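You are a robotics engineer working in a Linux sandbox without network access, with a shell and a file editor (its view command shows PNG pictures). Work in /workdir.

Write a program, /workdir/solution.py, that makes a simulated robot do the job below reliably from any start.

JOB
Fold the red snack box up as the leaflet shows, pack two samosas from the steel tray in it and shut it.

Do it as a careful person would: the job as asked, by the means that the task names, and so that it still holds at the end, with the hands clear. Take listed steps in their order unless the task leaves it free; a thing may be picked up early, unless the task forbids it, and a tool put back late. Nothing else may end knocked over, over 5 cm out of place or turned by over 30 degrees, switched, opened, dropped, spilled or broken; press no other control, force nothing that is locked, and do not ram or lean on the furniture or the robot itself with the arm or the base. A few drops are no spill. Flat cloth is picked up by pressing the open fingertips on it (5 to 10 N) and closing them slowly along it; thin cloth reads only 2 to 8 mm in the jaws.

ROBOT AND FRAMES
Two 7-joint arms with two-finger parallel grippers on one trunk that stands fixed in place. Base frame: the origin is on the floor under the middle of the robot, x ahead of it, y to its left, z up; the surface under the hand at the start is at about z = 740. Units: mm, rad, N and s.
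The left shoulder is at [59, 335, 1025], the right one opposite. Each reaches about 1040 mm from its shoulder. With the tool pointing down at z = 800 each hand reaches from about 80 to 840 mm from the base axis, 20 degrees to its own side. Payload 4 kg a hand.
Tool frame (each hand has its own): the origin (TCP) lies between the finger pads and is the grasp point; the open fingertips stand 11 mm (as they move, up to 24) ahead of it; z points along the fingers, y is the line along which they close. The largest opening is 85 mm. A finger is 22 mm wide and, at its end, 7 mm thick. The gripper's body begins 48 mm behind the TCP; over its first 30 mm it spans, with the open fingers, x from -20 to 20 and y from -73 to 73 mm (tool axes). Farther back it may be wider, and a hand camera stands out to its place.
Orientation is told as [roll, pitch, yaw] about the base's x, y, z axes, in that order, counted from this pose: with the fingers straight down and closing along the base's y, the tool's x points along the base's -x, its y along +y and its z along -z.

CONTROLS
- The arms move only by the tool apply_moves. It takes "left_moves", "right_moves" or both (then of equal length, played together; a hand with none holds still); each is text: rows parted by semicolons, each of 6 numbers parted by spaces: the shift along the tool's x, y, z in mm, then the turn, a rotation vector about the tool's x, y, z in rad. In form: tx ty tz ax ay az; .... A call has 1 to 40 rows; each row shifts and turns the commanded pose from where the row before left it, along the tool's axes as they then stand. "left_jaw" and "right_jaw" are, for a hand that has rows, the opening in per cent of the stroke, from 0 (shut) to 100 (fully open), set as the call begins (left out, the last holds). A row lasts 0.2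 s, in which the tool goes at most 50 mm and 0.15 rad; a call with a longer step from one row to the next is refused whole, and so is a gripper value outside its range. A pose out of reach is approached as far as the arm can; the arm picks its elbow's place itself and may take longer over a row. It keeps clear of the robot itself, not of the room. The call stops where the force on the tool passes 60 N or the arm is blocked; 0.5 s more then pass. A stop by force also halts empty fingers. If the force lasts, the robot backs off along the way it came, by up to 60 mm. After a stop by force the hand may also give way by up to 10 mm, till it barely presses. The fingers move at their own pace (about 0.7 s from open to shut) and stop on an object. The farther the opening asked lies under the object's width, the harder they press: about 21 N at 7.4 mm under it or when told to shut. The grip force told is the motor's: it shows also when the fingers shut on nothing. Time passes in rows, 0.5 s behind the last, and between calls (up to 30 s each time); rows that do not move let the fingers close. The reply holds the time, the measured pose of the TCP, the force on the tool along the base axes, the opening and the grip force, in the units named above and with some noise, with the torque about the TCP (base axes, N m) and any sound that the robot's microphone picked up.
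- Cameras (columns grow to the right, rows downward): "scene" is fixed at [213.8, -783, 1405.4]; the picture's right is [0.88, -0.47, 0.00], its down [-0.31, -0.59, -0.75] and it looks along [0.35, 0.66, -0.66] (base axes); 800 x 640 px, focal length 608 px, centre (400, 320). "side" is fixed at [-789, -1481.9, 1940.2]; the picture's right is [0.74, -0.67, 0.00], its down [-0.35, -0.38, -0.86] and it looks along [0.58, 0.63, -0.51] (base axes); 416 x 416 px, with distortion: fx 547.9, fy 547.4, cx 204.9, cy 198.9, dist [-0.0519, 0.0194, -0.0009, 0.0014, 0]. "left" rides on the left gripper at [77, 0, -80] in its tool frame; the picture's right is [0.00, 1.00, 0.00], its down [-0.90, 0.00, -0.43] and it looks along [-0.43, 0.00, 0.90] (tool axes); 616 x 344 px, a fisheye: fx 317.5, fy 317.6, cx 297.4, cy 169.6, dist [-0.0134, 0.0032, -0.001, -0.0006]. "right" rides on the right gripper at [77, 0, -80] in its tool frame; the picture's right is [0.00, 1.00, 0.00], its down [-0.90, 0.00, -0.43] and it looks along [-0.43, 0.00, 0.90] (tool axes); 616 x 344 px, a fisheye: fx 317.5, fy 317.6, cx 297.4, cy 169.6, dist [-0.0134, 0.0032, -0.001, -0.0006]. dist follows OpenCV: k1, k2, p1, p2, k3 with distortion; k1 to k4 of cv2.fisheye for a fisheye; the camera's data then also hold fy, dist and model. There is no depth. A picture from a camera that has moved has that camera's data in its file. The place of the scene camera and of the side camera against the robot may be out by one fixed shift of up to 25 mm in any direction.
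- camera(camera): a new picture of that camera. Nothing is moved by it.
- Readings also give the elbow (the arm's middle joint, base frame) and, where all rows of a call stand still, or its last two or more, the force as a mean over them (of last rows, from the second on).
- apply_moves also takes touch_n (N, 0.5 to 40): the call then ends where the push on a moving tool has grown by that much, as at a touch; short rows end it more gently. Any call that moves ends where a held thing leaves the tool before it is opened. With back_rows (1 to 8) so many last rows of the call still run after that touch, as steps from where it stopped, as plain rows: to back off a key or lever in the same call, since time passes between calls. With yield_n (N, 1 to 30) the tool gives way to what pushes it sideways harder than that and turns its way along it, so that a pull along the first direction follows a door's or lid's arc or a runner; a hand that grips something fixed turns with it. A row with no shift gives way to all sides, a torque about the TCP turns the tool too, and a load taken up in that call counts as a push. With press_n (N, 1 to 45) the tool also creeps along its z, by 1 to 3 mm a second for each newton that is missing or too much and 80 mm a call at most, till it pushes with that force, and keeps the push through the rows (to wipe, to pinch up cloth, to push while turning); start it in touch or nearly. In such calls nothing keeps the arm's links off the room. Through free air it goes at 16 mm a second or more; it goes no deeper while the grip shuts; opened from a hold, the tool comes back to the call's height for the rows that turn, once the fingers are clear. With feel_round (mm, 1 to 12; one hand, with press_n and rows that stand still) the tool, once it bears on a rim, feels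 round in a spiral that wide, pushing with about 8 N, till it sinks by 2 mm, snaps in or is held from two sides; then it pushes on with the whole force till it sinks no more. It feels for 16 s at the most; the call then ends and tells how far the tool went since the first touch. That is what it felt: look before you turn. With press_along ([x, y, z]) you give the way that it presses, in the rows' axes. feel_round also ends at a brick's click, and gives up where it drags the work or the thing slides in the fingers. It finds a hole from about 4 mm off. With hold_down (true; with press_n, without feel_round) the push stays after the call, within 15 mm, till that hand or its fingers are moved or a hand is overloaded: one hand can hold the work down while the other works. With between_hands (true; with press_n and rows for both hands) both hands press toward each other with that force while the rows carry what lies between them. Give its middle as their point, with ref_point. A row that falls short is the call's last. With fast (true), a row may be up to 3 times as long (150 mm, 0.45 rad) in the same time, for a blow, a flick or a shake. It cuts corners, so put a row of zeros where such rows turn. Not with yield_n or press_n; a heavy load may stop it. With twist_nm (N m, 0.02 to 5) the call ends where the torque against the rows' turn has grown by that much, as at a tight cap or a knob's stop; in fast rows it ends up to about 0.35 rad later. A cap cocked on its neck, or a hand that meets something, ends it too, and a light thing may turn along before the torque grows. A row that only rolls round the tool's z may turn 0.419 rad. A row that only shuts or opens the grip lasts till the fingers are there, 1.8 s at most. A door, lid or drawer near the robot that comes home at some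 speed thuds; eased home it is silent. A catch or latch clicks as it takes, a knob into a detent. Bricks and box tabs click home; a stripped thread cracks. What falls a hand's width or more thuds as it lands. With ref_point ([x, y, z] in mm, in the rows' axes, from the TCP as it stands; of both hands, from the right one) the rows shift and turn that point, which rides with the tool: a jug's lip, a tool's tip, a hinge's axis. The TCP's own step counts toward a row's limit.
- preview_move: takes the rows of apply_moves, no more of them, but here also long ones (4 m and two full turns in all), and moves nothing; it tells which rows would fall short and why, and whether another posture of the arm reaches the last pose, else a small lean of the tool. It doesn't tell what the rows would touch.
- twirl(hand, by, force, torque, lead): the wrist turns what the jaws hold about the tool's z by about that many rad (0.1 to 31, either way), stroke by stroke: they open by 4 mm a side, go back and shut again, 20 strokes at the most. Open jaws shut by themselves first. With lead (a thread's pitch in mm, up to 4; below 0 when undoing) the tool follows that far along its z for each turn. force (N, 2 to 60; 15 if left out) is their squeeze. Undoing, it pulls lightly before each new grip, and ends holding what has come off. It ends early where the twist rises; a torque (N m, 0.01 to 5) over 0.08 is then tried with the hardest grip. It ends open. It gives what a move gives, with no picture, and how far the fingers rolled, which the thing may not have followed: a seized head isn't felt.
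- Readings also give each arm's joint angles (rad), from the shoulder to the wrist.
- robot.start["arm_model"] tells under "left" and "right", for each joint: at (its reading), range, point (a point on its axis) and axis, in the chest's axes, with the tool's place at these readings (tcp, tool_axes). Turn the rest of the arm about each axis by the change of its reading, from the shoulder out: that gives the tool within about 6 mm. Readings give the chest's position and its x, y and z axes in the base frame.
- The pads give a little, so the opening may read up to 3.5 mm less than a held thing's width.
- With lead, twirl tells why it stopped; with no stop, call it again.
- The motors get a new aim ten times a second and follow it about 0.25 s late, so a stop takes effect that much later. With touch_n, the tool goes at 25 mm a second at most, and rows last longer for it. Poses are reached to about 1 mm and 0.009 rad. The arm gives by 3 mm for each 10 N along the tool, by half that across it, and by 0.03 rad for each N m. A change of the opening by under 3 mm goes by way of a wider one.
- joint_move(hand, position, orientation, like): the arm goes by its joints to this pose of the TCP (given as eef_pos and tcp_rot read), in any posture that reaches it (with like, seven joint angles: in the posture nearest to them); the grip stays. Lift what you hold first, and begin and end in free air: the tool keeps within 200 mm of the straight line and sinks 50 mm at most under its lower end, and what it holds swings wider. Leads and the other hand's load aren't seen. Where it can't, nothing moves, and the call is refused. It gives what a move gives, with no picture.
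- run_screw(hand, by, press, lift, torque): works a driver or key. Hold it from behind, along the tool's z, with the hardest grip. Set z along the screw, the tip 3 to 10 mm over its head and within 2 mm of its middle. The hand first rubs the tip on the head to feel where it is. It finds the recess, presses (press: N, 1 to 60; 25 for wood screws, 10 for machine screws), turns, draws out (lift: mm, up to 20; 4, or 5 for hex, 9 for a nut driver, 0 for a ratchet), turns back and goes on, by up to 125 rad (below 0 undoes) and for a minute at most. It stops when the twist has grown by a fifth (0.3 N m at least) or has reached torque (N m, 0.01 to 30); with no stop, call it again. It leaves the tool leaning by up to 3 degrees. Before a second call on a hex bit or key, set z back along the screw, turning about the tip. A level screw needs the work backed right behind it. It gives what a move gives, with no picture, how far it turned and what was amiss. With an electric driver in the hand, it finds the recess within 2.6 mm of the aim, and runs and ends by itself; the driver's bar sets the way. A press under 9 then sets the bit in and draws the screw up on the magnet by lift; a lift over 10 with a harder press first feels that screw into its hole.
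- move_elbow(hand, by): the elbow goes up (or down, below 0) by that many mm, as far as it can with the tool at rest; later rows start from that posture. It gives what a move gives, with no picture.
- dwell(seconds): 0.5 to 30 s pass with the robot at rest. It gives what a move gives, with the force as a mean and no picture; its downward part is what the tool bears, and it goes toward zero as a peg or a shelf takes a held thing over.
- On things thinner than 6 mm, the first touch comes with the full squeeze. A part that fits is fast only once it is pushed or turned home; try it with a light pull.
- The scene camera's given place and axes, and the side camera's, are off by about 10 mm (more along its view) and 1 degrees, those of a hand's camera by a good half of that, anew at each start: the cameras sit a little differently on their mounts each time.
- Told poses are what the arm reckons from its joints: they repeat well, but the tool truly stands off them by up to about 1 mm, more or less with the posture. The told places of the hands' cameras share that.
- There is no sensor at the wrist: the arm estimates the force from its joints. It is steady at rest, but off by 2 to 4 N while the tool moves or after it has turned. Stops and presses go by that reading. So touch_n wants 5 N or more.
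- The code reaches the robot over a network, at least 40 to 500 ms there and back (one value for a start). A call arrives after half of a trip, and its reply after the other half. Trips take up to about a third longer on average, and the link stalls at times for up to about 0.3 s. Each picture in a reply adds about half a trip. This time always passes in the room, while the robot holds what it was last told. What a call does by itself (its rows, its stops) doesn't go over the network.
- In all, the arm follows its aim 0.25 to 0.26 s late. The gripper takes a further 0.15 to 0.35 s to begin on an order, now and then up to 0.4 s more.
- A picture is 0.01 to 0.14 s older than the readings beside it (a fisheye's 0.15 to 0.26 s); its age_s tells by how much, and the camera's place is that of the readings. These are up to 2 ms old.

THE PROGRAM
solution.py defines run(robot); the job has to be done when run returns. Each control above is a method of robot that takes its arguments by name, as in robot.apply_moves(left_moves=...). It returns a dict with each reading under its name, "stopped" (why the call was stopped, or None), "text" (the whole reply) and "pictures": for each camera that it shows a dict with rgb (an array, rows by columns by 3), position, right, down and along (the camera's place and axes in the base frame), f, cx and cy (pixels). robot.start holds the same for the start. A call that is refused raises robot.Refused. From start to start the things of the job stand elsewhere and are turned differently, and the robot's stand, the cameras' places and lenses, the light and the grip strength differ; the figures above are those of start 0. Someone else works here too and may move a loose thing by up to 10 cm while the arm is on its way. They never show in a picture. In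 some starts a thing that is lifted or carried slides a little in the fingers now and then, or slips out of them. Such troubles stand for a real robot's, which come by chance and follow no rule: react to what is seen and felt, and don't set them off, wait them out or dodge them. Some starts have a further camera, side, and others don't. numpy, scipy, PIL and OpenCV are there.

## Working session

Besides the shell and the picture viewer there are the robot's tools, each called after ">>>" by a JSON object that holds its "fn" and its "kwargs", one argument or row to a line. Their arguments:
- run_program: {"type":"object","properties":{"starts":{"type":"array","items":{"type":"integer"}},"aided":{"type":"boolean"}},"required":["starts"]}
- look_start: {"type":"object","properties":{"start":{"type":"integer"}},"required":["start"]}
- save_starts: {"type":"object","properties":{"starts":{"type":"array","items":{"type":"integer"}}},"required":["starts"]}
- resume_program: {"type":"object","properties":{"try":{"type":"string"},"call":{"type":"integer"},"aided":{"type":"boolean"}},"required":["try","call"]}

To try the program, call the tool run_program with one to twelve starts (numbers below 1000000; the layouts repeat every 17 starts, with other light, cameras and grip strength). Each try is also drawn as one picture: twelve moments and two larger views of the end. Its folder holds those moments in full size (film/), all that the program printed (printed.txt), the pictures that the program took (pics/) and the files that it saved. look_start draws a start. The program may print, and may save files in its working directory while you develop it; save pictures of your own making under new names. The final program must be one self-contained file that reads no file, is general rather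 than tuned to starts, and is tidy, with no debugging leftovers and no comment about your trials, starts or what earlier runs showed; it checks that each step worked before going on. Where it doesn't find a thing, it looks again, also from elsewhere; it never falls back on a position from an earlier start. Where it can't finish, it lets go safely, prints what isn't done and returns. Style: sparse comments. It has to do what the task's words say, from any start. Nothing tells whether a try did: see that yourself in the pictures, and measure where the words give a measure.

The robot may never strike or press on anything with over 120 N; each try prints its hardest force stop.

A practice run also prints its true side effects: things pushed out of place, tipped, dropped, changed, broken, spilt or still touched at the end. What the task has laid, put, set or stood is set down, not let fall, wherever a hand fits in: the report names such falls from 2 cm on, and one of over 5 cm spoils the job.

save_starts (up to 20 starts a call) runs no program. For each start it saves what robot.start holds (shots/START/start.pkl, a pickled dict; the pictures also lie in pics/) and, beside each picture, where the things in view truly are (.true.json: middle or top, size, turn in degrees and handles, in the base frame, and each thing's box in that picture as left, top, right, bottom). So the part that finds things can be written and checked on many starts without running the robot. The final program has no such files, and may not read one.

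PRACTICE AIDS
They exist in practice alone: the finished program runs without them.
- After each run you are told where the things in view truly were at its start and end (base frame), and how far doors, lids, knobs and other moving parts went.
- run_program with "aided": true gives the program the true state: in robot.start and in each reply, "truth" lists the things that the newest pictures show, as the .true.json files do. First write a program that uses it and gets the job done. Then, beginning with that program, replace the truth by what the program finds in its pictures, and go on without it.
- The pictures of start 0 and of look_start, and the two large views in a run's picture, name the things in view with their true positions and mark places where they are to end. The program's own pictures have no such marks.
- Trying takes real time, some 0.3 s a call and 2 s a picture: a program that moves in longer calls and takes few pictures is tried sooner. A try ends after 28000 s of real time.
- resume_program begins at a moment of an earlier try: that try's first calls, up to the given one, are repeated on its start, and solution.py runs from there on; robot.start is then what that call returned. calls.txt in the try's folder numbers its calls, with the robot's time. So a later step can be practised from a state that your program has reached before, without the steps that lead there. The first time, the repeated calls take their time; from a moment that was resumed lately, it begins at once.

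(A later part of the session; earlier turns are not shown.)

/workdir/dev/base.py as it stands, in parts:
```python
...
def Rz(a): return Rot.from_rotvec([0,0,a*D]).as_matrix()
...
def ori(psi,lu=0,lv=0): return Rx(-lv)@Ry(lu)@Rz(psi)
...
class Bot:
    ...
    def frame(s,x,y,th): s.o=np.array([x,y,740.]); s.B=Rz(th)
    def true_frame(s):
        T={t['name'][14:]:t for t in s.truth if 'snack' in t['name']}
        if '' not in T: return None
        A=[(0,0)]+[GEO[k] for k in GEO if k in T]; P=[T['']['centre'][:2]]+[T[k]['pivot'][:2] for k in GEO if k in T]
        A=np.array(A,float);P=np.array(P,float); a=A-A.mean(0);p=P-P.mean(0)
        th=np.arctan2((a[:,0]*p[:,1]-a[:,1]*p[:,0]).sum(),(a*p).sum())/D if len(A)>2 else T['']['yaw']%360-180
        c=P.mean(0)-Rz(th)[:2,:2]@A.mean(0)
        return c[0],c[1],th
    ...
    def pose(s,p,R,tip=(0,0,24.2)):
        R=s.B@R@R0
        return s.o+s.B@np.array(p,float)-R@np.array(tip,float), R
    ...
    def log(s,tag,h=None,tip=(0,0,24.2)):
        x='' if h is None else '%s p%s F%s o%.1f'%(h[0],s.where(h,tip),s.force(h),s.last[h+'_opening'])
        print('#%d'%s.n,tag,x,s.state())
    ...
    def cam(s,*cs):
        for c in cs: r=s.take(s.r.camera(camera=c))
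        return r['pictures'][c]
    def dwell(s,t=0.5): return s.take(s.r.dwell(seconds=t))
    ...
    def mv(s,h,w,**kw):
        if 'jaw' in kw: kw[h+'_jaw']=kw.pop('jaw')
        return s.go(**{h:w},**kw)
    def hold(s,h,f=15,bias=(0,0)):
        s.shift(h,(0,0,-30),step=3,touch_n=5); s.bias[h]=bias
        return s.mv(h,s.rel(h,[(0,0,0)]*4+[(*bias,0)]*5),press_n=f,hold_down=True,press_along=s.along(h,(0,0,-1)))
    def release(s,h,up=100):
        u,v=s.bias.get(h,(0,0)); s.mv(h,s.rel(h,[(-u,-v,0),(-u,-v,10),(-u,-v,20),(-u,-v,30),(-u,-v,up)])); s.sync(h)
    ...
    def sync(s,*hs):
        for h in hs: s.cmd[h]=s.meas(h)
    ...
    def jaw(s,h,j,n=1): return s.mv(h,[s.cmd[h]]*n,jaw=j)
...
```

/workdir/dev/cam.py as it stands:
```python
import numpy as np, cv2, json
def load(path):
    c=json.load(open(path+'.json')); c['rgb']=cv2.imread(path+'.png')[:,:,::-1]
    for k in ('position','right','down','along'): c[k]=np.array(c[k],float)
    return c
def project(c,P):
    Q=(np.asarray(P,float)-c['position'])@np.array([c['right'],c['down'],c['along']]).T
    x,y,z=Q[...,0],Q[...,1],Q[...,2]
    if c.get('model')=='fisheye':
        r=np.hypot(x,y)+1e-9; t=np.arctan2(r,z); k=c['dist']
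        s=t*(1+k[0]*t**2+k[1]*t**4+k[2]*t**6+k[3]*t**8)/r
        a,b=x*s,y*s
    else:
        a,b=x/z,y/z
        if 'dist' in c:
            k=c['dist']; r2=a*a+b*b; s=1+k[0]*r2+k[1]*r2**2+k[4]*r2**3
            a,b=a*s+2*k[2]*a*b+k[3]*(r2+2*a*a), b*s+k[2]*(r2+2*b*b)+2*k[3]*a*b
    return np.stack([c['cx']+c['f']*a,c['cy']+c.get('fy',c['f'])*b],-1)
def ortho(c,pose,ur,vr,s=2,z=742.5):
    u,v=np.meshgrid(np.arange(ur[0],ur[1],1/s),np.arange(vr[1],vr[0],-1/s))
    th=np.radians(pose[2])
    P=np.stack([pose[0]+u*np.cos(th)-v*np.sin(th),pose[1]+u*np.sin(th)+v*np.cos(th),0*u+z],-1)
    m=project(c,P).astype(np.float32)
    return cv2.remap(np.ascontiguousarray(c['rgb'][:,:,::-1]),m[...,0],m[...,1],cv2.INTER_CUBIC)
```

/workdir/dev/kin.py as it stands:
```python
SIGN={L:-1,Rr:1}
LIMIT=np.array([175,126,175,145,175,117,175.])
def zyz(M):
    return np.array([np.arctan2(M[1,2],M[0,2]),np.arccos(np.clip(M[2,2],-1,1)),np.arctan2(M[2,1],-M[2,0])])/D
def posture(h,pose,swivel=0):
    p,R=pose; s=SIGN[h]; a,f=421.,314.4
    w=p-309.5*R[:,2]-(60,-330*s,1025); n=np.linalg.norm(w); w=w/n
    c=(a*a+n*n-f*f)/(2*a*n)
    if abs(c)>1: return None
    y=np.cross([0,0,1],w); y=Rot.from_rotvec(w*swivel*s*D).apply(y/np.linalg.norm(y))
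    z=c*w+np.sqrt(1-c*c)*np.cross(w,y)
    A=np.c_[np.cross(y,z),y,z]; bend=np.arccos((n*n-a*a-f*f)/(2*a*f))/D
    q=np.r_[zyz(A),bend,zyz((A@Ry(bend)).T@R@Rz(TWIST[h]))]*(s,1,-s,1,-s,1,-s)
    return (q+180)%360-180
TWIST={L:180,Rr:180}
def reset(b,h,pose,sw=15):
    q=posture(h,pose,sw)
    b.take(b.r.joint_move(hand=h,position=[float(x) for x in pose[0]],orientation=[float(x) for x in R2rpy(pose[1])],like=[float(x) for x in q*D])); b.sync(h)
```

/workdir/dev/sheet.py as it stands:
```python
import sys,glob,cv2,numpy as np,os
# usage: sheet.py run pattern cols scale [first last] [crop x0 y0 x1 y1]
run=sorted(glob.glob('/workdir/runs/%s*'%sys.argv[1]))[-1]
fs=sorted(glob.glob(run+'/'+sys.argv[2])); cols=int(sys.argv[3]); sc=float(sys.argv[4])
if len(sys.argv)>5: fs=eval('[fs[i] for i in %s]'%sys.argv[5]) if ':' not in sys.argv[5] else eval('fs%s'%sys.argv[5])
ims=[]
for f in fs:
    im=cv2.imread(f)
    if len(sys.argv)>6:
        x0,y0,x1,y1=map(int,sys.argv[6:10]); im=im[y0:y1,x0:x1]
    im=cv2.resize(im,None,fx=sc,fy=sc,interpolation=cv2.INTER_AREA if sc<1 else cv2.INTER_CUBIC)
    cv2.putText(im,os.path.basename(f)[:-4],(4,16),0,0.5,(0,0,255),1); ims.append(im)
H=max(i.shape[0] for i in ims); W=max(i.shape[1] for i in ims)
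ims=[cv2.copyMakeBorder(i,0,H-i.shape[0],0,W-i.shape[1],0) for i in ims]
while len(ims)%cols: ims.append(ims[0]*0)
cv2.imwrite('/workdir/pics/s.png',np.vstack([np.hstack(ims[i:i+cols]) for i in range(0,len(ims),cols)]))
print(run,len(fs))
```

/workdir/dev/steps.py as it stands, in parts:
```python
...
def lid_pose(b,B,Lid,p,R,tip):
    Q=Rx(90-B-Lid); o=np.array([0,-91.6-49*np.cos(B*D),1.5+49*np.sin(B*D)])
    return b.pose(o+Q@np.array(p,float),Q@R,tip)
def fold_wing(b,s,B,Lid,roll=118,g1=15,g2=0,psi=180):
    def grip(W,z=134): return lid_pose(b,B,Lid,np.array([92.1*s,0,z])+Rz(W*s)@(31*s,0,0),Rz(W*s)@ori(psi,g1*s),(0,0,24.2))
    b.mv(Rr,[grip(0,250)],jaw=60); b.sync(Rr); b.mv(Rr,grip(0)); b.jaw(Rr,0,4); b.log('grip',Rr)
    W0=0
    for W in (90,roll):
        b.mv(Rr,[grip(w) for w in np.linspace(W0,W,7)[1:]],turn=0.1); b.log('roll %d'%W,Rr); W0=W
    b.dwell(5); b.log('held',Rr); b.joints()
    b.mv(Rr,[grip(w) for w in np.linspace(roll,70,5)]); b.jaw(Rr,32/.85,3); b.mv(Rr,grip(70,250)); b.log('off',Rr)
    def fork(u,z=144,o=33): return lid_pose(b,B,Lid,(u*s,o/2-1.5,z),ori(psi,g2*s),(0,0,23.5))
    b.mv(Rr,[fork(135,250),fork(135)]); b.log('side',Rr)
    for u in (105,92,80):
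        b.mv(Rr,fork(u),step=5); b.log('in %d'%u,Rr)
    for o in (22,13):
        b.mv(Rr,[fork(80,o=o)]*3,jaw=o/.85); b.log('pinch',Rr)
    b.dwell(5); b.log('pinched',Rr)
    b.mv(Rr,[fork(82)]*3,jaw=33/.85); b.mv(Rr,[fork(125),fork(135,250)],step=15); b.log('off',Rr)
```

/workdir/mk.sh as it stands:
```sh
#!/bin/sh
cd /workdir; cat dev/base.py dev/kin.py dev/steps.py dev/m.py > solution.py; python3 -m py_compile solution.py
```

>>> {"fn": "resume_program", "kwargs": {
  "try": "042_start14",
  "call": 114,
  "aided": true
}}

```text
start 14: the program ran to its end; ended at 370 s after 46 calls; force stops 0; side effects: snack box is still touched; picture: runs/046_start14/film.png
truly, at the start (base frame, mm): red snack box middle [411.0, -46.0, 741.0], turned -178.0 degrees; samosa middle [455.0, 287.0, 753.0], turned -8.0 degrees; red snack box inside top [411.0, -48.0, 743.0], turned -178.0 degrees; samosa middle [484.0, 365.0, 753.0], turned 152.0 degrees; steel tray middle [471.0, 327.0, 745.0], turned -20.0 degrees; red snack box left back ear middle [536.0, -157.0, 741.0], turned to 0.0 degrees (shut 90.0, open 0.0); red baby t-shirt middle [723.0, 417.0, 760.0], its own corners (two of the hem, then the upper outer ends) [[679.0, 438.0, 741.0], [711.0, 435.0, 742.0], [661.0, 448.0, 743.0], [754.0, 363.0, 741.0]], the middle of its top edge [730.0, 486.0, 742.0], 28% lying open; red snack box left side middle [533.0, -42.0, 741.0], turned to 0.0 degrees (shut 90.0, open 0.0); leaflet middle [742.0, -67.0, 873.0], turned -87.0 degrees; red snack box back wall middle [415.0, -162.0, 741.0], turned to -0.0 degrees (shut 90.0, open 0.0); red snack box left lid wing middle [530.0, -273.0, 741.0], turned to 0.0 degrees (shut 90.0, open 0.0); red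 snack box lid middle [419.0, -273.0, 741.0], turned to 0.0 degrees (shut 90.0, open 0.0); red snack box left front ear middle [528.0, 76.0, 741.0], turned to -0.0 degrees (shut 90.0, open 0.0); red snack box right back ear middle [294.0, -165.0, 741.0], turned to 0.0 degrees (shut 90.0, open 0.0); red snack box front wall middle [408.0, 70.0, 741.0], turned to -0.0 degrees (shut 90.0, open 0.0); red snack box inner wall middle [406.0, 126.0, 741.0], turned to 0.0 degrees (shut 90.0, open 0.0)
truly, at the end (base frame, mm): red snack box middle [430.0, -54.0, 741.0], turned -176.0 degrees; samosa middle [455.0, 287.0, 753.0], turned -8.0 degrees; red snack box inside top [430.0, -55.0, 743.0], turned -176.0 degrees; samosa middle [484.0, 365.0, 753.0], turned 152.0 degrees; red snack box back wall middle [437.0, -163.0, 758.0], turned to 42.2 degrees (shut 90.0, open 0.0); red snack box right back ear middle [367.0, -147.0, 766.0], turned to 89.9 degrees (shut 90.0, open 0.0); red snack box left back ear middle [505.0, -137.0, 766.0], turned to 89.8 degrees (shut 90.0, open 0.0); red snack box right side middle [333.0, -61.0, 766.0], turned to 88.8 degrees (shut 90.0, open 0.0); red snack box left side middle [526.0, -47.0, 766.0], turned to 88.8 degrees (shut 90.0, open 0.0); red snack box lid middle [440.0, -205.0, 858.0], turned to 32.1 degrees (shut 90.0, open 0.0); red snack box inner wall middle [424.0, 31.0, 767.0], turned to 97.4 degrees (shut 90.0, open 0.0); red snack box wall top middle [423.0, 34.0, 791.0], turned to 81.7 degrees (shut 90.0, open 0.0); red snack box front wall middle [423.0, 38.0, 766.0], turned to 89.5 degrees (shut 90.0, open 0.0); red snack box right front ear middle [356.0, 30.0, 767.0], turned to 89.6 degrees (shut 90.0, open 0.0);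 red snack box left front ear middle [491.0, 39.0, 767.0], turned to 89.6 degrees (shut 90.0, open 0.0); red snack box left lid wing middle [538.0, -182.0, 866.0], turned to 68.1 degrees (shut 90.0, open 0.0)
truly, parts that move: red snack box left back ear turns from 90 (shut) to 0 (open) degrees: 0 at the start, 0 to 90 on the way, 89.8 at the end; red snack box left side turns from 90 (shut) to 0 (open) degrees: 0 at the start, 0 to 88.8 on the way, 88.8 at the end; red snack box back wall turns from 90 (shut) to 0 (open) degrees: -0 at the start, -0 to 48.6 on the way, 42.2 at the end; red snack box left lid wing turns from 90 (shut) to 0 (open) degrees: 0 at the start, -0.3 to 118 on the way, 68.1 at the end; red snack box lid turns from 90 (shut) to 0 (open) degrees: 0 at the start, 0 to 44.3 on the way, 32.1 at the end; red snack box left front ear turns from 90 (shut) to 0 (open) degrees: -0 at the start, -0 to 89.6 on the way, 89.6 at the end; red snack box right back ear turns from 90 (shut) to 0 (open) degrees: 0 at the start, 0 to 90 on the way, 89.9 at the end; red snack box front wall turns from 90 (shut) to 0 (open) degrees: -0 at the start, -0 to 89.5 on the way, 89.5 at the end
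 Wf=96.8 Tk=1 | box 2.7 -6.9 -1.4 z0 t0
#21 in 80 r p[  92.1 -149.5  181.4] F[18.4 -1.9 -2. ] o31.8 B=45.8 Lid=30.7 Wf=106.2 Tk=1 | box 2.1 -10.5 -4.3 z0 t0
#22 pinch r p[  90.9 -154.1  180.3] F[14.5 -1.2  0. ] o22.4 B=44.1 Lid=33.1 Wf=106.2 Tk=1 | box 1.7 -11.1 -4.6 z0 t0
#23 pinch r p[  90.3 -158.1  178.8] F[14.3 -1.5  1.9] o13.6 B=43 Lid=34.7 Wf=106.2 Tk=1 | box 1.5 -10.9 -5.0 z0 t0
#24 pinched r p[  88.6 -158.4  178.6] F[12.2 -2.   2.5] o13.6 B=42.4 Lid=35.6 Wf=104 Tk=1 | box 1.1 -10.5 -5.5 z0 t0
#26 off r p[ 136.  -172.4  280.9] F[-0.1  1.  -1.3] o33.6 B=41.2 Lid=31.7 Wf=68.1 | box 2.1 -10.5 -5.5 z0 t0
  J [ 40.9  46.7  -2.7  99.7 -37.9  22.4 -10.1] [-14.6  31.3 -33.3  71.5   2.9  78.5 -12.5]
#30 grip r p[-123.1 -158.9  166.2] F[ 1.6 -2.1 -0.8] o2.8 B=44.2 Lid=32.4 Wn=-4.6 Tk=1 | box 3.3 -10.2 -5.3 z0 t0
#31 roll 90 r p[ -98.3 -130.5  172.7] F[-13.4  -2.   -0.1] o3.1 B=46.2 Lid=33.8 Wn=85.8 Tk=0.9 | box 5.8 -9.7 -5.0 z0 t0
#32 roll 118 r p[ -84.8 -133.3  170.9] F[-16.5  -1.3   1.3] o3.5 B=43.5 Lid=37.4 Wf=68.1 Wn=113.5 Tk=-12 | box 8.4 -9.4 -4.1 z0 t0
#33 held r p[ -81.6 -133.2  171.2] F[-12.4  -1.2  -0.3] o3.5 B=43.9 Lid=36.8 Wf=68.1 Wn=113.6 Tk=-12 | box 11.0 -8.7 -4.0 z0 t0
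  J [ 40.6  46.9  -2.2  99.4 -38.   21.8 -10.3] [ -11.8   16.3  -41.7  115.2    6.5   55.1 -147.2]
#36 off r p[-102.2 -157.8  284.9] F[-0.6  0.8 -2.3] o31.8 B=44.8 Lid=30.9 Wf=68.1 Tk=-1.3 | box 10.6 -8.5 -4.0 z0 t0
#37 side r p[-135.3 -145.9  178.7] F[-0.4 -0.3 -0.6] o31.8 B=44.8 Lid=30.9 Wn=65.5 Tk=-1.3 | box 10.4 -8.5 -4.1 z0 t0
#38 in 105 r p[-105.8 -146.1  177.7] F[-4.1  1.5 -1.6] o31.8 B=43 Lid=32.1 Wn=85.8 Tk=-1.3 | box 10.4 -8.5 -4.1 z0 t0
#39 in 92 r p[-100.2 -146.3  176.5] F[-15.   -0.2   0.8] o31.8 B=39.6 Lid=37.3 Wn=88 Tk=-1.3 | box 12.2 -9.6 -2.9 z0 t0
#40 in 80 r p[ -90.2 -146.6  176.6] F[-17.3  -1.3   0.3] o31.8 B=37.6 Lid=41.8 Wf=68.1 Wn=90.9 Tk=-1.2 | box 13.9 -10.8 0.0 z0 t0
#41 pinch r p[ -89.3 -151.3  175. ] F[-17.4   0.2   1.2] o22.0 B=35.7 Lid=44.3 Wf=68.1 Wn=90.8 Tk=-1.2 | box 14.1 -10.8 0.1 z0 t0
#42 pinch r p[ -87.9 -155.4  174.4] F[-16.8  -0.2   2. ] o15.7 B=35.9 Lid=43.5 Wf=68.1 Wn=92 Tk=-1.2 | box 14.3 -10.7 0.8 z0 t0
#43 pinched r p[ -85.9 -156.   174.4] F[-12.4  -0.2   2.5] o12.2 B=36.4 Lid=43.4 Wf=68.1 Wn=91.7 Tk=-1.2 | box 14.4 -9.5 1.5 z0 t0
#45 off r p[-133.4 -171.2  281.4] F[ 1.4 -0.1 -1.4] o33.6 B=42.2 Lid=32.1 Wf=68.1 Wn=65.5 | box 13.4 -9.0 1.5 z0 t0
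  J [ 40.2  47.   -2.4  99.1 -38.   21.  -10. ] [-29.1  -8.9 -29.8 115.2 -18.7  74.4   7.7]
```

```bash
cd /workdir; head -16 runs/046_start14/printed.txt | cut -c1-150; python3 dev/sheet.py 046 'film/*' 4 0.6
```

```text
#11 grip r p[ 122.9 -158.6  165.7] F[-0.7  0.6 -1.7] o2.8 B=45.6 Lid=31.1 Tk=1 | box 1.3 -2.1 0.0 z0 t0
#12 roll 90 r p[  94.3 -129.1  173.9] F[ 6.2 -1.9 -2.2] o2.8 B=47.6 Lid=29.2 Wf=89.7 Tk=1 | box 1.7 -3.1 0.1 z0 t0
#13 roll 118 r p[  80.3 -132.6  173.4] F[ 8.1 -0.1 -0.5] o2.8 B=48.3 Lid=28.4 Wf=117.8 Tk=1 | box 1.9 -3.1 0.0 z0 t0
#14 held r p[  79.7 -133.3  173.7] F[ 5.6  0.1 -0.6] o2.8 B=48.4 Lid=28.3 Wf=118 Tk=1 | box 1.6 -3.9 -0.3 z0 t0
  J [ 41.3  46.5  -1.4  99.7 -37.5  22.9 -10.8] [-15.9  34.2 -56.6  98.4  37.3  59.8  66.8]
#17 off r p[ 103.8 -158.6  284.9] F[-0.5  2.  -0.9] o31.8 B=44.3 Lid=29.4 Tk=1 | box 2.2 -4.3 0.0 z0 t0
#18 side r p[ 136.5 -146.7  178.1] F[ 1.2 -0.3  0.1] o31.8 B=44.3 Lid=29.4 Wf=68.1 Tk=1 | box 2.6 -4.5 -0.0 z0 t0
#19 in 105 r p[ 109.6 -147.8  178.4] F[7.6 0.6 0.2] o31.8 B=44.6 Lid=28.7 Wf=78.2 Tk=1 | box 2.6 -5.1 0.1 z0 t0
#20 in 92 r p[ 101.9 -147.9  180.6] F[14.1 -0.1  0.6] o31.8 B=46.4 Lid=27.8 Wf=96.8 Tk=1 | box 2.7 -6.9 -1.4 z0 t0
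#21 in 80 r p[  92.1 -149.5  181.4] F[18.4 -1.9 -2. ] o31.8 B=45.8 Lid=30.7 Wf=106.2 Tk=1 | box 2.1 -10.5 -4.3 z0 t0
#22 pinch r p[  90.9 -154.1  180.3] F[14.5 -1.2  0. ] o22.4 B=44.1 Lid=33.1 Wf=106.2 Tk=1 | box 1.7 -11.1 -4.6 z0 t0
#23 pinch r p[  90.3 -158.1  178.8] F[14.3 -1.5  1.9] o13.6 B=43 Lid=34.7 Wf=106.2 Tk=1 | box 1.5 -10.9 -5.0 z0 t0
#24 pinched r p[  88.6 -158.4  178.6] F[12.2 -2.   2.5] o13.6 B=42.4 Lid=35.6 Wf=104 Tk=1 | box 1.1 -10.5 -5.5 z0 t0
#26 off r p[ 136.  -172.4  280.9] F[-0.1  1.  -1.3] o33.6 B=41.2 Lid=31.7 Wf=68.1 | box 2.1 -10.5 -5.5 z0 t0
  J [ 40.9  46.7  -2.7  99.7 -37.9  22.4 -10.1] [-14.6  31.3 -33.3  71.5   2.9  78.5 -12.5]
#30 grip r p[-123.1 -158.9  166.2] F[ 1.6 -2.1 -0.8] o2.8 B=44.2 Lid=32.4 Wn=-4.6 Tk=1 | box 3.3 -10.2 -5.3 z0 t0
/workdir/runs/046_start14 12
```

View /workdir/pics/s.png

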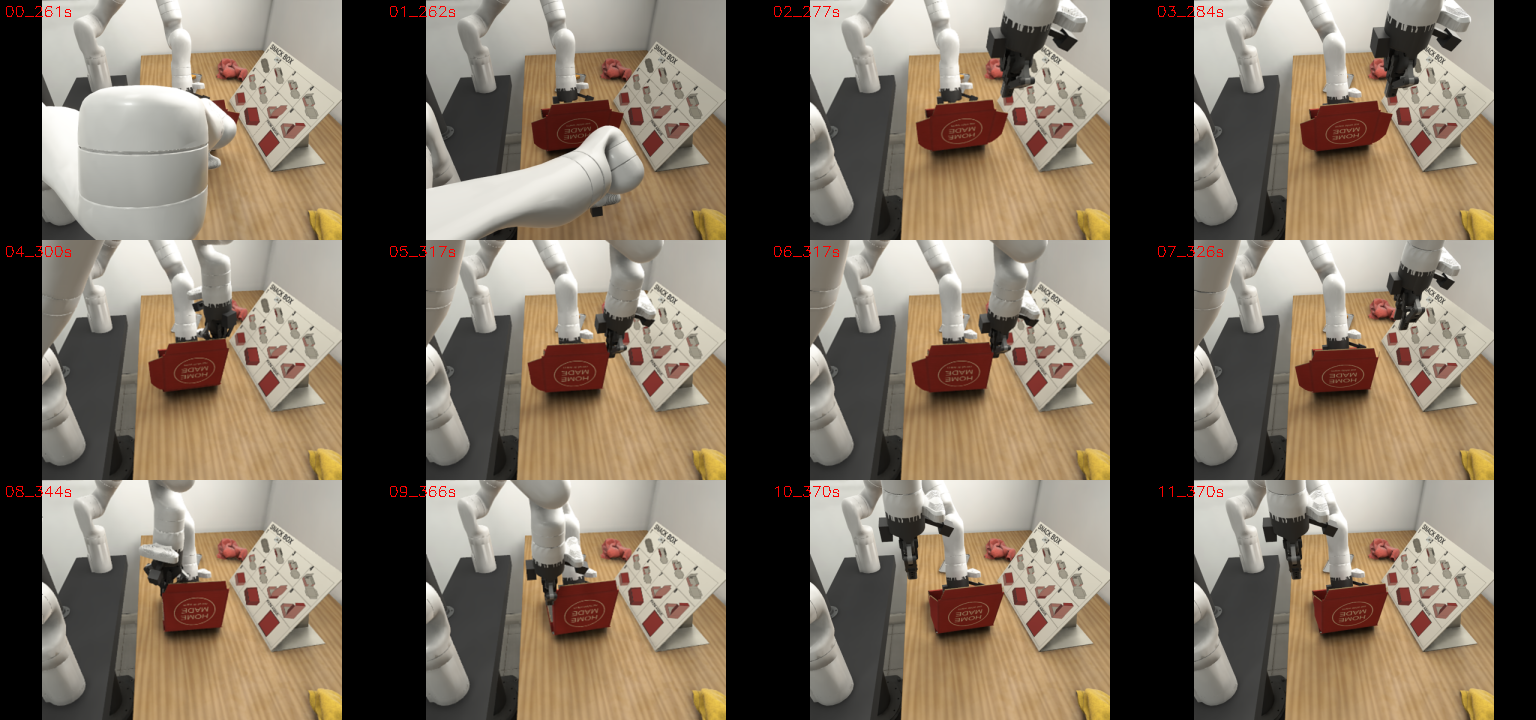

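```bash
cd /workdir; python3 - <<'EOF'
s=open('/workdir/dev/steps.py').read()
s=s[:s.index('def fold_wing')]+'''def roll_wing(b,s,B,Lid,roll=118,g1=15,psi=180):
    def grip(W,z=134): return lid_pose(b,B,Lid,np.array([92.1*s,0,z])+Rz(W*s)@(31*s,0,0),Rz(W*s)@ori(psi,g1*s),(0,0,24.2))
    b.mv(Rr,[grip(0,250)],jaw=60); b.sync(Rr); b.mv(Rr,grip(0)); b.jaw(Rr,0,4); b.log('grip',Rr)
    b.mv(Rr,[grip(w) for w in np.linspace(0,roll,12)[1:]],turn=0.1)
    b.dwell(5); b.log('held',Rr)
    b.mv(Rr,[grip(w) for w in np.linspace(roll,70,5)]); b.jaw(Rr,32/.85,3); b.mv(Rr,grip(70,250)); b.log('off',Rr)
def pinch_wing(b,s,B,Lid,g2=0,psi=180,z0=138):
    def fork(u,z=z0,o=33): return lid_pose(b,B,Lid,(u*s,-1.5,z),ori(psi,g2*s,-(o-3)/3.2),(0,o/2*np.cos(psi*D)*-1,23.5))
    b.mv(Rr,[fork(135,250),fork(135)],jaw=33/.85); b.log('side',Rr)
    for u in (105,92,80):
        b.mv(Rr,fork(u),step=5); b.log('in %d'%u,Rr)
    for o in (22,13):
        b.mv(Rr,[fork(80,o=o)]*3,jaw=o/.85); b.log('pinch',Rr)
    b.dwell(5); b.log('pinched',Rr)
    b.mv(Rr,[fork(82)]*3,jaw=33/.85); b.mv(Rr,[fork(125),fork(135,250)],step=15); b.log('off',Rr)
'''
open('/workdir/dev/steps.py','w').write(s)
EOF
cat > dev/m.py <<'EOF'
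def main(robot):
    b=Bot(robot); b.frame(413,-45.6,2.0); b.cam('scene'); b.frame(*b.true_frame()); b.only='B Lid Wf Wn Tk'
    b.mv(Rr,[b.pose((0,-300,150),ori(110,0,-20)),b.pose((60,-300,330),ori(180,0,-14))])
    reset(b,Rr,b.pose((60,-300,330),ori(180,0,-14)))
    b.release(L,40); b.mv(L,[b.pose((0,-55,30),ori(180,0,20)),b.pose((0,-55,14),ori(180,0,20))]); b.hold(L,42,(0,6)); b.sync(Rr)
    b.cam('scene'); b.frame(*b.true_frame()); b.log('hold',L)
    roll_wing(b,1,44.3,31.9); b.cam('scene'); b.frame(*b.true_frame())
    roll_wing(b,-1,44.3,31.9,g1=12); b.cam('scene'); b.frame(*b.true_frame()); b.log('hold',L)
    pinch_wing(b,-1,44.3,31); b.cam('scene'); b.frame(*b.true_frame())
    pinch_wing(b,1,44.3,31); b.cam('scene'); b.log('hold',L)
EOF
./mk.sh
```

```text
(no output)
```

>>> {"fn": "resume_program", "kwargs": {
  "try": "042_start14",
  "call": 114,
  "aided": true
}}

```text
start 14: the program ran to its end; ended at 369 s after 47 calls; force stops 0; side effects: snack box is still touched; picture: runs/047_start14/film.png
truly, at the start (base frame, mm): red snack box middle [411.0, -46.0, 741.0], turned -178.0 degrees; samosa middle [455.0, 287.0, 753.0], turned -8.0 degrees; red snack box inside top [411.0, -48.0, 743.0], turned -178.0 degrees; samosa middle [484.0, 365.0, 753.0], turned 152.0 degrees; steel tray middle [471.0, 327.0, 745.0], turned -20.0 degrees; red snack box left back ear middle [536.0, -157.0, 741.0], turned to 0.0 degrees (shut 90.0, open 0.0); red baby t-shirt middle [723.0, 417.0, 760.0], its own corners (two of the hem, then the upper outer ends) [[679.0, 438.0, 741.0], [711.0, 435.0, 742.0], [661.0, 448.0, 743.0], [754.0, 363.0, 741.0]], the middle of its top edge [730.0, 486.0, 742.0], 28% lying open; red snack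 box left side middle [533.0, -42.0, 741.0], turned to 0.0 degrees (shut 90.0, open 0.0); leaflet middle [742.0, -67.0, 873.0], turned -87.0 degrees; red snack box back wall middle [415.0, -162.0, 741.0], turned to -0.0 degrees (shut 90.0, open 0.0); red snack box left lid wing middle [530.0, -273.0, 741.0], turned to 0.0 degrees (shut 90.0, open 0.0); red snack box lid middle [419.0, -273.0, 741.0], turned to 0.0 degrees (shut 90.0, open 0.0); red snack box left front ear middle [528.0, 76.0, 741.0], turned to -0.0 degrees (shut 90.0, open 0.0); red snack box right back ear middle [294.0, -165.0, 741.0], turned to 0.0 degrees (shut 90.0, open 0.0); red snack box front wall middle [408.0, 70.0, 741.0], turned to -0.0 degrees (shut 90.0, open 0.0); red snack box inner wall middle [406.0, 126.0, 741.0], turned to 0.0 degrees (shut 90.0, open 0.0)
truly, at the end (base frame, mm): red snack box middle [419.0, -50.0, 741.0], turned -177.0 degrees; samosa middle [455.0, 287.0, 753.0], turned -8.0 degrees; red snack box inside top [419.0, -52.0, 743.0], turned -177.0 degrees; samosa middle [484.0, 365.0, 753.0], turned 152.0 degrees; red snack box back wall middle [424.0, -159.0, 759.0], turned to 45.6 degrees (shut 90.0, open 0.0); red snack box right back ear middle [354.0, -142.0, 766.0], turned to 89.9 degrees (shut 90.0, open 0.0); red snack box left back ear middle [493.0, -135.0, 766.0], turned to 89.8 degrees (shut 90.0, open 0.0); red snack box right side middle [322.0, -55.0, 766.0], turned to 88.8 degrees (shut 90.0, open 0.0); red snack box left side middle [515.0, -45.0, 766.0], turned to 88.8 degrees (shut 90.0, open 0.0); red snack box inner wall middle [414.0, 34.0, 767.0], turned to 97.4 degrees (shut 90.0, open 0.0); red snack box wall top middle [414.0, 38.0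, 791.0], turned to 81.7 degrees (shut 90.0, open 0.0); red snack box lid middle [426.0, -194.0, 861.0], turned to 32.4 degrees (shut 90.0, open 0.0); red snack box front wall middle [414.0, 41.0, 766.0], turned to 89.5 degrees (shut 90.0, open 0.0); red snack box left front ear middle [482.0, 41.0, 767.0], turned to 89.6 degrees (shut 90.0, open 0.0); red snack box right lid wing middle [326.0, -183.0, 868.0], turned to 68.1 degrees (shut 90.0, open 0.0); red snack box left lid wing middle [524.0, -172.0, 868.0], turned to 68.3 degrees (shut 90.0, open 0.0)
truly, parts that move: red snack box left back ear turns from 90 (shut) to 0 (open) degrees: 0 at the start, 0 to 90 on the way, 89.8 at the end; red snack box left side turns from 90 (shut) to 0 (open) degrees: 0 at the start, 0 to 88.8 on the way, 88.8 at the end; red snack box back wall turns from 90 (shut) to 0 (open) degrees: -0 at the start, -0 to 51.4 on the way, 45.6 at the end; red snack box left lid wing turns from 90 (shut) to 0 (open) degrees: 0 at the start, 0 to 118.2 on the way, 68.3 at the end; red snack box lid turns from 90 (shut) to 0 (open) degrees: 0 at the start, 0 to 43.1 on the way, 32.4 at the end; red snack box left front ear turns from 90 (shut) to 0 (open) degrees: -0 at the start, -0 to 89.6 on the way, 89.6 at the end; red snack box right back ear turns from 90 (shut) to 0 (open) degrees: 0 at the start, 0 to 90 on the way, 89.9 at the end; red snack box front wall turns from 90 (shut) to 0 (open) degrees: -0 at the start, -0 to 89.5 on the way, 89.5 at the end
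2.6 -0.7  1.5] o2.8 B=45.4 Lid=31.3 Wn=0.8 Tk=1 | box 0.4 -0.2 0.3 z0 t0
#22 held r p[ -75.9 -131.   173. ] F[ 1.2 -0.1  0. ] o3.1 B=44.7 Lid=31.7 Wn=117.9 Tk=1 | box 0.8 -0.2 0.2 z0 t0
#25 off r p[-102.2 -156.6  285.3] F[ 0.5  0.2 -2.7] o31.8 B=44.2 Lid=32.4 Tk=1 | box 1.2 -0.3 0.3 z0 t0
#26 hold l p[ -0.5 -54.9   2.2] F[-2.8  2.5 40.8] o0.0 B=44.2 Lid=32.4 Wn=68.1 Tk=1 | box 0.0 0.0 0.0 z0 t0
#27 side r p[-135.4 -146.3  174.9] F[ 0.7  0.6 -1.7] o32.9 B=44.2 Lid=32.4 Wn=68.1 Tk=1 | box 0.2 -0.0 0.0 z0 t0
#28 in 105 r p[-104.5 -146.6  175.4] F[-1.7 -0.4 -1.4] o32.9 B=43.7 Lid=31.6 Wn=89.7 Tk=0.9 | box 0.2 -0.0 0.0 z0 t0
#29 in 92 r p[ -98.3 -146.3  174.8] F[-13.5  -0.8   1.8] o33.2 B=41.3 Lid=35.5 Wn=94.6 Tk=0.9 | box 1.8 -0.7 0.9 z0 t0
#30 in 80 r p[ -89.  -146.5  173.9] F[-17.2  -3.6  -0.5] o33.2 B=38 Lid=41.2 Wn=96.9 Tk=0.9 | box 5.5 -1.9 3.1 z0 t0
#31 pinch r p[ -87.8 -151.3  170.9] F[-13.1  -2.3  -1.3] o21.7 B=36.7 Lid=43.1 Wn=99.3 Tk=0.9 | box 5.7 -1.9 3.2 z0 t0
   >> stopped in row 3 (right hand): the held thing left the tool; the commanded pose is now the measured one
#33 pinch r p[ -84.6 -155.9  169.4] F[-13.   -1.   -0.9] o13.3 B=37.9 Lid=42.3 Wn=114.3 Tk=0.9 | box 6.3 -1.7 3.5 z0 t0
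#34 pinched r p[ -83.  -156.2  169.7] F[-10.8  -0.5  -1.4] o13.3 B=38.5 Lid=41.7 Wn=114 Tk=0.9 | box 6.5 -1.7 4.1 z0 t0
#36 off r p[-133.  -175.2  283.7] F[-0.5  0.5 -2.2] o33.2 B=44.2 Lid=30.5 Wf=68.2 Wn=68.1 | box 6.5 -1.7 4.1 z0 t0
#38 side r p[ 136.9 -147.7  175.5] F[ 0.5 -0.1  1.3] o33.2 B=44.2 Lid=30.5 Wf=68.2 Tk=0.9 | box -0.3 0.6 -0.1 z0 t0
#39 in 105 r p[ 107.7 -147.6  176. ] F[ 2.4  0.6 -1.7] o33.2 B=43.9 Lid=30.2 Wf=82.9 Tk=0.9 | box -0.7 0.9 -0.3 z0 t0
#40 in 92 r p[  99.6 -148.9  176.4] F[10.1 -0.  -1.8] o33.2 B=44.5 Lid=29.4 Wf=90.9 Tk=0.9 | box -2.0 0.0 -1.1 z0 t0
#41 in 80 r p[  90.7 -150.   178. ] F[16.  -1.2 -0.4] o33.2 B=45.5 Lid=29.6 Wf=93 Tk=0.9 | box -5.3 -2.0 -3.0 z0 t0
#42 pinch r p[  89.2 -154.5  175. ] F[12.9 -2.9  0.7] o22.0 B=43 Lid=32.9 Wf=93.5 Tk=0.9 | box -5.6 -1.7 -3.4 z0 t0
#43 pinch r p[  87.9 -158.3  172.5] F[10.9 -3.1 -0.6] o11.9 B=41.6 Lid=34.4 Wf=93.3 Tk=0.9 | box -6.3 -2.1 -3.7 z0 t0
#44 pinched r p[  86.1 -158.3  172.6] F[ 8.5 -2.8  1.3] o11.9 B=41.6 Lid=34.6 Wf=93.5 Tk=0.9 | box -6.9 -1.8 -4.1 z0 t0
#46 off r p[ 136.2 -176.2  284.1] F[ 0.7  1.4 -1.8] o33.2 B=45.6 Lid=32.4 Wf=68.3 Wn=68.1 | box -6.6 -1.6 -4.0 z0 t0
#47 hold l p[-10.9 -56.3   2.5] F[-2.8 -3.1 43.4] o0.0 B=45.6 Lid=32.4 Wf=68.3 Wn=68.1 | box -6.6 -1.6 -4.0 z0 t0
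```

```bash
cd /workdir; grep -n "camera" runs/047_start14/calls.txt | tail -6; python3 - <<'EOF'
s=open('/workdir/dev/steps.py').read()
s=s[:s.index('def pinch_wing')]+'''def pinch_wing(b,s,B,Lid,g2=0,psi=180,z0=138):
    def fork(u,o,f,z=z0): return lid_pose(b,B,Lid,(u*s,f-o/2,z),ori(psi,g2*s,-(f-o/2)*.6),(0,0,23.5))
    b.mv(Rr,[fork(135,42,30,250),fork(135,42,30)],jaw=42/.85); b.log('side',Rr)
    for u in (100,90):
        b.mv(Rr,fork(u,42,30),step=5); b.log('in %d'%u,Rr)
    for u,o in ((86,32),(82,30),(80,22),(80,13)):
        b.mv(Rr,[fork(u,o,o-2)]*3,jaw=o/.85); b.log('pinch',Rr)
    b.dwell(5); b.log('pinched',Rr)
    b.mv(Rr,[fork(82,42,30)]*3,jaw=42/.85); b.mv(Rr,[fork(125,42,30),fork(135,42,30,250)],step=15); b.log('off',Rr)
'''
open('/workdir/dev/steps.py','w').write(s)
EOF
cat > dev/m.py <<'EOF'
def main(robot):
    b=Bot(robot); b.frame(413,-45.6,2.0); b.cam('scene'); b.frame(*b.true_frame()); b.only='B Lid Wf Wn Tk'
    pinch_wing(b,-1,44.3,32); b.cam('scene'); b.frame(*b.true_frame())
    pinch_wing(b,1,44.3,32); b.cam('scene'); b.log('hold',L)
EOF
./mk.sh
```

```text
115:115 262.2 s camera
122:122 283.4 s camera
131:131 305.0 s camera
140:140 328.6 s camera
151:151 349.5 s camera
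161:161 369.4 s camera
```

>>> {"fn": "resume_program", "kwargs": {
  "try": "047_start14",
  "call": 139,
  "aided": true
}}

```text
start 14: the program ran to its end; ended at 372 s after 25 calls; force stops 0; side effects: snack box is still touched; picture: runs/048_start14/film.png
truly, at the start (base frame, mm): red snack box middle [411.0, -46.0, 741.0], turned -178.0 degrees; samosa middle [455.0, 287.0, 753.0], turned -8.0 degrees; red snack box inside top [411.0, -48.0, 743.0], turned -178.0 degrees; samosa middle [484.0, 365.0, 753.0], turned 152.0 degrees; steel tray middle [471.0, 327.0, 745.0], turned -20.0 degrees; red snack box left back ear middle [536.0, -157.0, 741.0], turned to 0.0 degrees (shut 90.0, open 0.0); red baby t-shirt middle [723.0, 417.0, 760.0], its own corners (two of the hem, then the upper outer ends) [[679.0, 438.0, 741.0], [711.0, 435.0, 742.0], [661.0, 448.0, 743.0], [754.0, 363.0, 741.0]], the middle of its top edge [730.0, 486.0, 742.0], 28% lying open; red snack box left side middle [533.0, -42.0, 741.0], turned to 0.0 degrees (shut 90.0, open 0.0); leaflet middle [742.0, -67.0, 873.0], turned -87.0 degrees; red snack box back wall middle [415.0, -162.0, 741.0], turned to -0.0 degrees (shut 90.0, open 0.0); red snack box left lid wing middle [530.0, -273.0, 741.0], turned to 0.0 degrees (shut 90.0, open 0.0); red snack box lid middle [419.0, -273.0, 741.0], turned to 0.0 degrees (shut 90.0, open 0.0); red snack box left front ear middle [528.0, 76.0, 741.0], turned to -0.0 degrees (shut 90.0, open 0.0); red snack box right back ear middle [294.0, -165.0, 741.0], turned to 0.0 degrees (shut 90.0, open 0.0); red snack box front wall middle [408.0, 70.0, 741.0], turned to -0.0 degrees (shut 90.0, open 0.0); red snack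 box inner wall middle [406.0, 126.0, 741.0], turned to 0.0 degrees (shut 90.0, open 0.0)
truly, at the end (base frame, mm): red snack box middle [419.0, -48.0, 741.0], turned -177.0 degrees; samosa middle [455.0, 287.0, 753.0], turned -8.0 degrees; red snack box inside top [419.0, -50.0, 743.0], turned -177.0 degrees; samosa middle [484.0, 365.0, 753.0], turned 152.0 degrees; red snack box back wall middle [425.0, -157.0, 759.0], turned to 44.6 degrees (shut 90.0, open 0.0); red snack box right back ear middle [354.0, -140.0, 766.0], turned to 89.9 degrees (shut 90.0, open 0.0); red snack box left back ear middle [493.0, -133.0, 766.0], turned to 89.8 degrees (shut 90.0, open 0.0); red snack box right side middle [322.0, -53.0, 766.0], turned to 88.8 degrees (shut 90.0, open 0.0); red snack box left side middle [516.0, -43.0, 766.0], turned to 88.8 degrees (shut 90.0, open 0.0); red snack box inner wall middle [415.0, 37.0, 767.0], turned to 97.4 degrees (shut 90.0, open 0.0); red snack box wall top middle [415.0, 40.0, 791.0], turned to 81.7 degrees (shut 90.0, open 0.0); red snack box front wall middle [415.0, 44.0, 766.0], turned to 89.5 degrees (shut 90.0, open 0.0); red snack box lid middle [427.0, -199.0, 859.0], turned to 28.6 degrees (shut 90.0, open 0.0); red snack box right front ear middle [347.0, 37.0, 767.0], turned to 89.6 degrees (shut 90.0, open 0.0); red snack box left front ear middle [483.0, 44.0, 767.0], turned to 89.6 degrees (shut 90.0, open 0.0); red snack box lid flap middle [428.0, -231.0, 960.0], turned to -1.5 degrees (shut 90.0, open 0.0)
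truly, parts that move: red snack box left back ear turns from 90 (shut) to 0 (open) degrees: 0 at the start, 0 to 90 on the way, 89.8 at the end; red snack box left side turns from 90 (shut) to 0 (open) degrees: 0 at the start, 0 to 88.8 on the way, 88.8 at the end; red snack box back wall turns from 90 (shut) to 0 (open) degrees: -0 at the start, -0 to 49.2 on the way, 44.6 at the end; red snack box left lid wing turns from 90 (shut) to 0 (open) degrees: 0 at the start, 0 to 147.9 on the way, 119.9 at the end; red snack box lid turns from 90 (shut) to 0 (open) degrees: 0 at the start, 0 to 34.4 on the way, 28.6 at the end; red snack box left front ear turns from 90 (shut) to 0 (open) degrees: -0 at the start, -0 to 89.6 on the way, 89.6 at the end; red snack box right back ear turns from 90 (shut) to 0 (open) degrees: 0 at the start, 0 to 90 on the way, 89.9 at the end; red snack box front wall turns from 90 (shut) to 0 (open) degrees: -0 at the start, -0 to 89.5 on the way, 89.5 at the end
#2 side r p[-135.8 -150.   171. ] F[ 0.5 -2.1  0.7] o42.0 B=44.2 Lid=32.4 Wn=68.1 Tk=1 | box 0.2 -0.0 0.0 z0 t0
#3 in 100 r p[-100.3 -150.8  171. ] F[-2.7 -0.6  0.4] o42.0 B=43.2 Lid=32.4 Wn=96.3 Tk=0.9 | box 0.2 -0.0 0.0 z0 t0
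#4 in 90 r p[ -91.7 -151.4  170.8] F[-4.8 -0.4 -0.1] o42.0 B=43.6 Lid=32.3 Wn=111.4 Tk=0.9 | box 0.4 0.2 0.3 z0 t0
#5 pinch r p[ -87.6 -145.7  172.7] F[-3.6 -1.3 -2.4] o32.9 B=43.8 Lid=32.6 Wn=118.5 Tk=0.9 | box 0.6 -0.0 0.5 z0 t0
#6 pinch r p[ -86.  -147.1  171.7] F[-9.1 -2.  -1.4] o30.4 B=42.3 Lid=34.4 Wn=121.2 | box 0.8 -0.2 0.5 z0 t0
   >> stopped in row 3 (right hand): the held thing left the tool; the commanded pose is now the measured one
#8 pinch r p[ -84.6 -149.9  171. ] F[-9.5 -2.2  0.4] o22.4 B=44.4 Lid=32.4 Wn=130.7 Tk=-4.4 | box 1.6 -0.5 0.9 z0 t0
#9 pinch r p[ -84.1 -155.1  169.6] F[-8.6 -0.2 -1. ] o14.7 B=44.3 Lid=32.2 Wn=144.8 Tk=-2.9 | box 2.0 -0.5 0.8 z0 t0
#10 pinched r p[ -82.3 -155.1  169.9] F[-6.5 -0.1 -1.8] o14.7 B=44.5 Lid=32.2 Wn=144.8 Tk=-3 | box 2.6 -0.7 1.2 z0 t0
#12 off r p[-133.7 -176.9  279.9] F[-0.8  1.  -1.1] o42.3 B=44.9 Lid=30 Wn=85 Tk=-0.9 | box 2.8 -0.7 1.4 z0 t0
#14 side r p[ 135.6 -149.4  169.8] F[-0.2  0.2 -0.8] o42.3 B=44.9 Lid=30 Wf=68.2 Tk=-0.9 | box -0.2 0.2 -0.2 z0 t0
#15 in 100 r p[ 101.2 -150.4  169.9] F[ 2.8 -1.2  0.6] o42.3 B=43.6 Lid=30.1 Wf=94.2 Tk=-0.9 | box -0.2 0.0 -0.1 z0 t0
#16 in 90 r p[  91.1 -149.8  170. ] F[ 5.3 -0.1 -1. ] o42.3 B=44.5 Lid=29.8 Wf=109.6 Tk=-0.9 | box -0.2 0.0 -0.1 z0 t0
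#17 pinch r p[  88.1 -145.6  172.3] F[ 6.  -2.5  0.2] o31.5 B=44.7 Lid=31.4 Wf=118.7 | box -0.2 0.2 -0.3 z0 t0
   >> stopped in row 3 (right hand): the held thing left the tool; the commanded pose is now the measured one
#19 pinch r p[  86.1 -146.8  173.2] F[10.9 -2.5 -1.7] o29.7 B=46.5 Lid=29.3 Wf=122.2 Tk=-1 | box -0.6 -0.2 -0.6 z0 t0
#20 pinch r p[  84.2 -151.6  172.5] F[10.9  0.   2. ] o21.3 B=48.8 Lid=26.5 Wf=132.6 Tk=-1.1 | box -1.2 -0.5 -0.9 z0 t0
#21 pinch r p[  83.6 -156.   171.4] F[ 9.7 -1.3 -0.7] o13.3 B=49 Lid=26.1 Wf=147.3 Tk=-1.7 | box -1.3 -0.7 -1.1 z0 t0
#22 pinched r p[  81.9 -156.   171.4] F[ 6.8 -2.4  0.7] o13.3 B=49.2 Lid=26.2 Wf=147.9 Tk=-2.3 | box -1.9 -1.1 -1.2 z0 t0
#24 off r p[ 134.7 -176.9  279.8] F[ 0.2  0.3 -3.2] o42.3 B=44.6 Lid=28.6 Tk=-1.5 | box -1.9 -1.1 -1.2 z0 t0
#25 hold l p[ -3.5 -56.1   2.4] F[-1.7  0.3 43.7] o0.0 B=44.6 Lid=28.6 Tk=-1.5 | box -1.9 -1.1 -1.2 z0 t0
```

```bash
cd /workdir; ls pics | head -50; ls runs/00[0-3]*/pics | head -60
```

```text
all_a.png
all_b.png
g.png
leaf.png
o.png
s.png
runs/002_start12/pics:
000_left.json
000_left.png
000_right.json
000_right.png
000_scene.json
000_scene.png
000_side.json
000_side.png
002_right.json
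002_right.png
004_right.json
004_right.png
007_right.json
007_right.png
009_right.json
009_right.png
012_right.json
012_right.png
014_right.json
014_right.png
016_right.json
016_right.png
019_right.json
019_right.png

runs/003_start12/pics:
000_left.json
000_left.png
000_right.json
000_right.png
000_scene.json
000_scene.png
000_side.json
000_side.png
005_right.json
005_right.png
008_right.json
008_right.png
012_right.json
012_right.png
016_right.json
016_right.png
019_right.json
019_right.png
023_right.json
023_right.png
026_right.json
026_right.png
030_right.json
030_right.png
033_right.json
033_right.png
037_right.json
037_right.png
040_right.json
040_right.png
044_right.json
044_right.png
```

```bash
cd /workdir; cat > /tmp/o.py <<'EOF'
import sys,glob; sys.path.insert(0,'/workdir/dev')
from cam import *
pose=(404,-207.6,-1.6)
best=[]
for f in sorted(glob.glob('/workdir/runs/00[23]_start12/pics/*right.png')):
    c=load(f[:-4]); 
    for name,(u,v) in (('rear',(115,-150)),('top',(105,-310))):
        th=np.radians(pose[2]); P=np.array([pose[0]+u*np.cos(th)-v*np.sin(th),pose[1]+u*np.sin(th)+v*np.cos(th),742])
        q=project(c,P); d=np.linalg.norm(P-c['position'])
        if 60<q[0]<560 and 50<q[1]<290: best.append((name,d,f[:-4]))
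ims=[]
for name,ur,vr in (('rear',(70,160),(-210,-70)),('top',(60,150),(-365,-225))):
    for _,d,f in sorted(b for b in best if b[0]==name)[:2]:
        print(name,d,f); im=ortho(load(f),pose,ur,vr,4)
        for u in range(ur[0],ur[1],10):
            for v in range(-360,-60,10):
                if vr[0]<v<vr[1]: cv2.circle(im,((u-ur[0])*4,(vr[1]-v)*4),1,(0,0,255) if v%50 and u%50 else (255,0,0),-1)
        ims.append(im)
cv2.imwrite('/workdir/pics/o.png',np.hstack(ims))
EOF
python3 /tmp/o.py
```

```text
rear 406.7873271783403 /workdir/runs/002_start12/pics/000_right
rear 406.7873271783403 /workdir/runs/003_start12/pics/000_right
top 456.1759386490364 /workdir/runs/002_start12/pics/000_right
top 456.1759386490364 /workdir/runs/003_start12/pics/000_right
```

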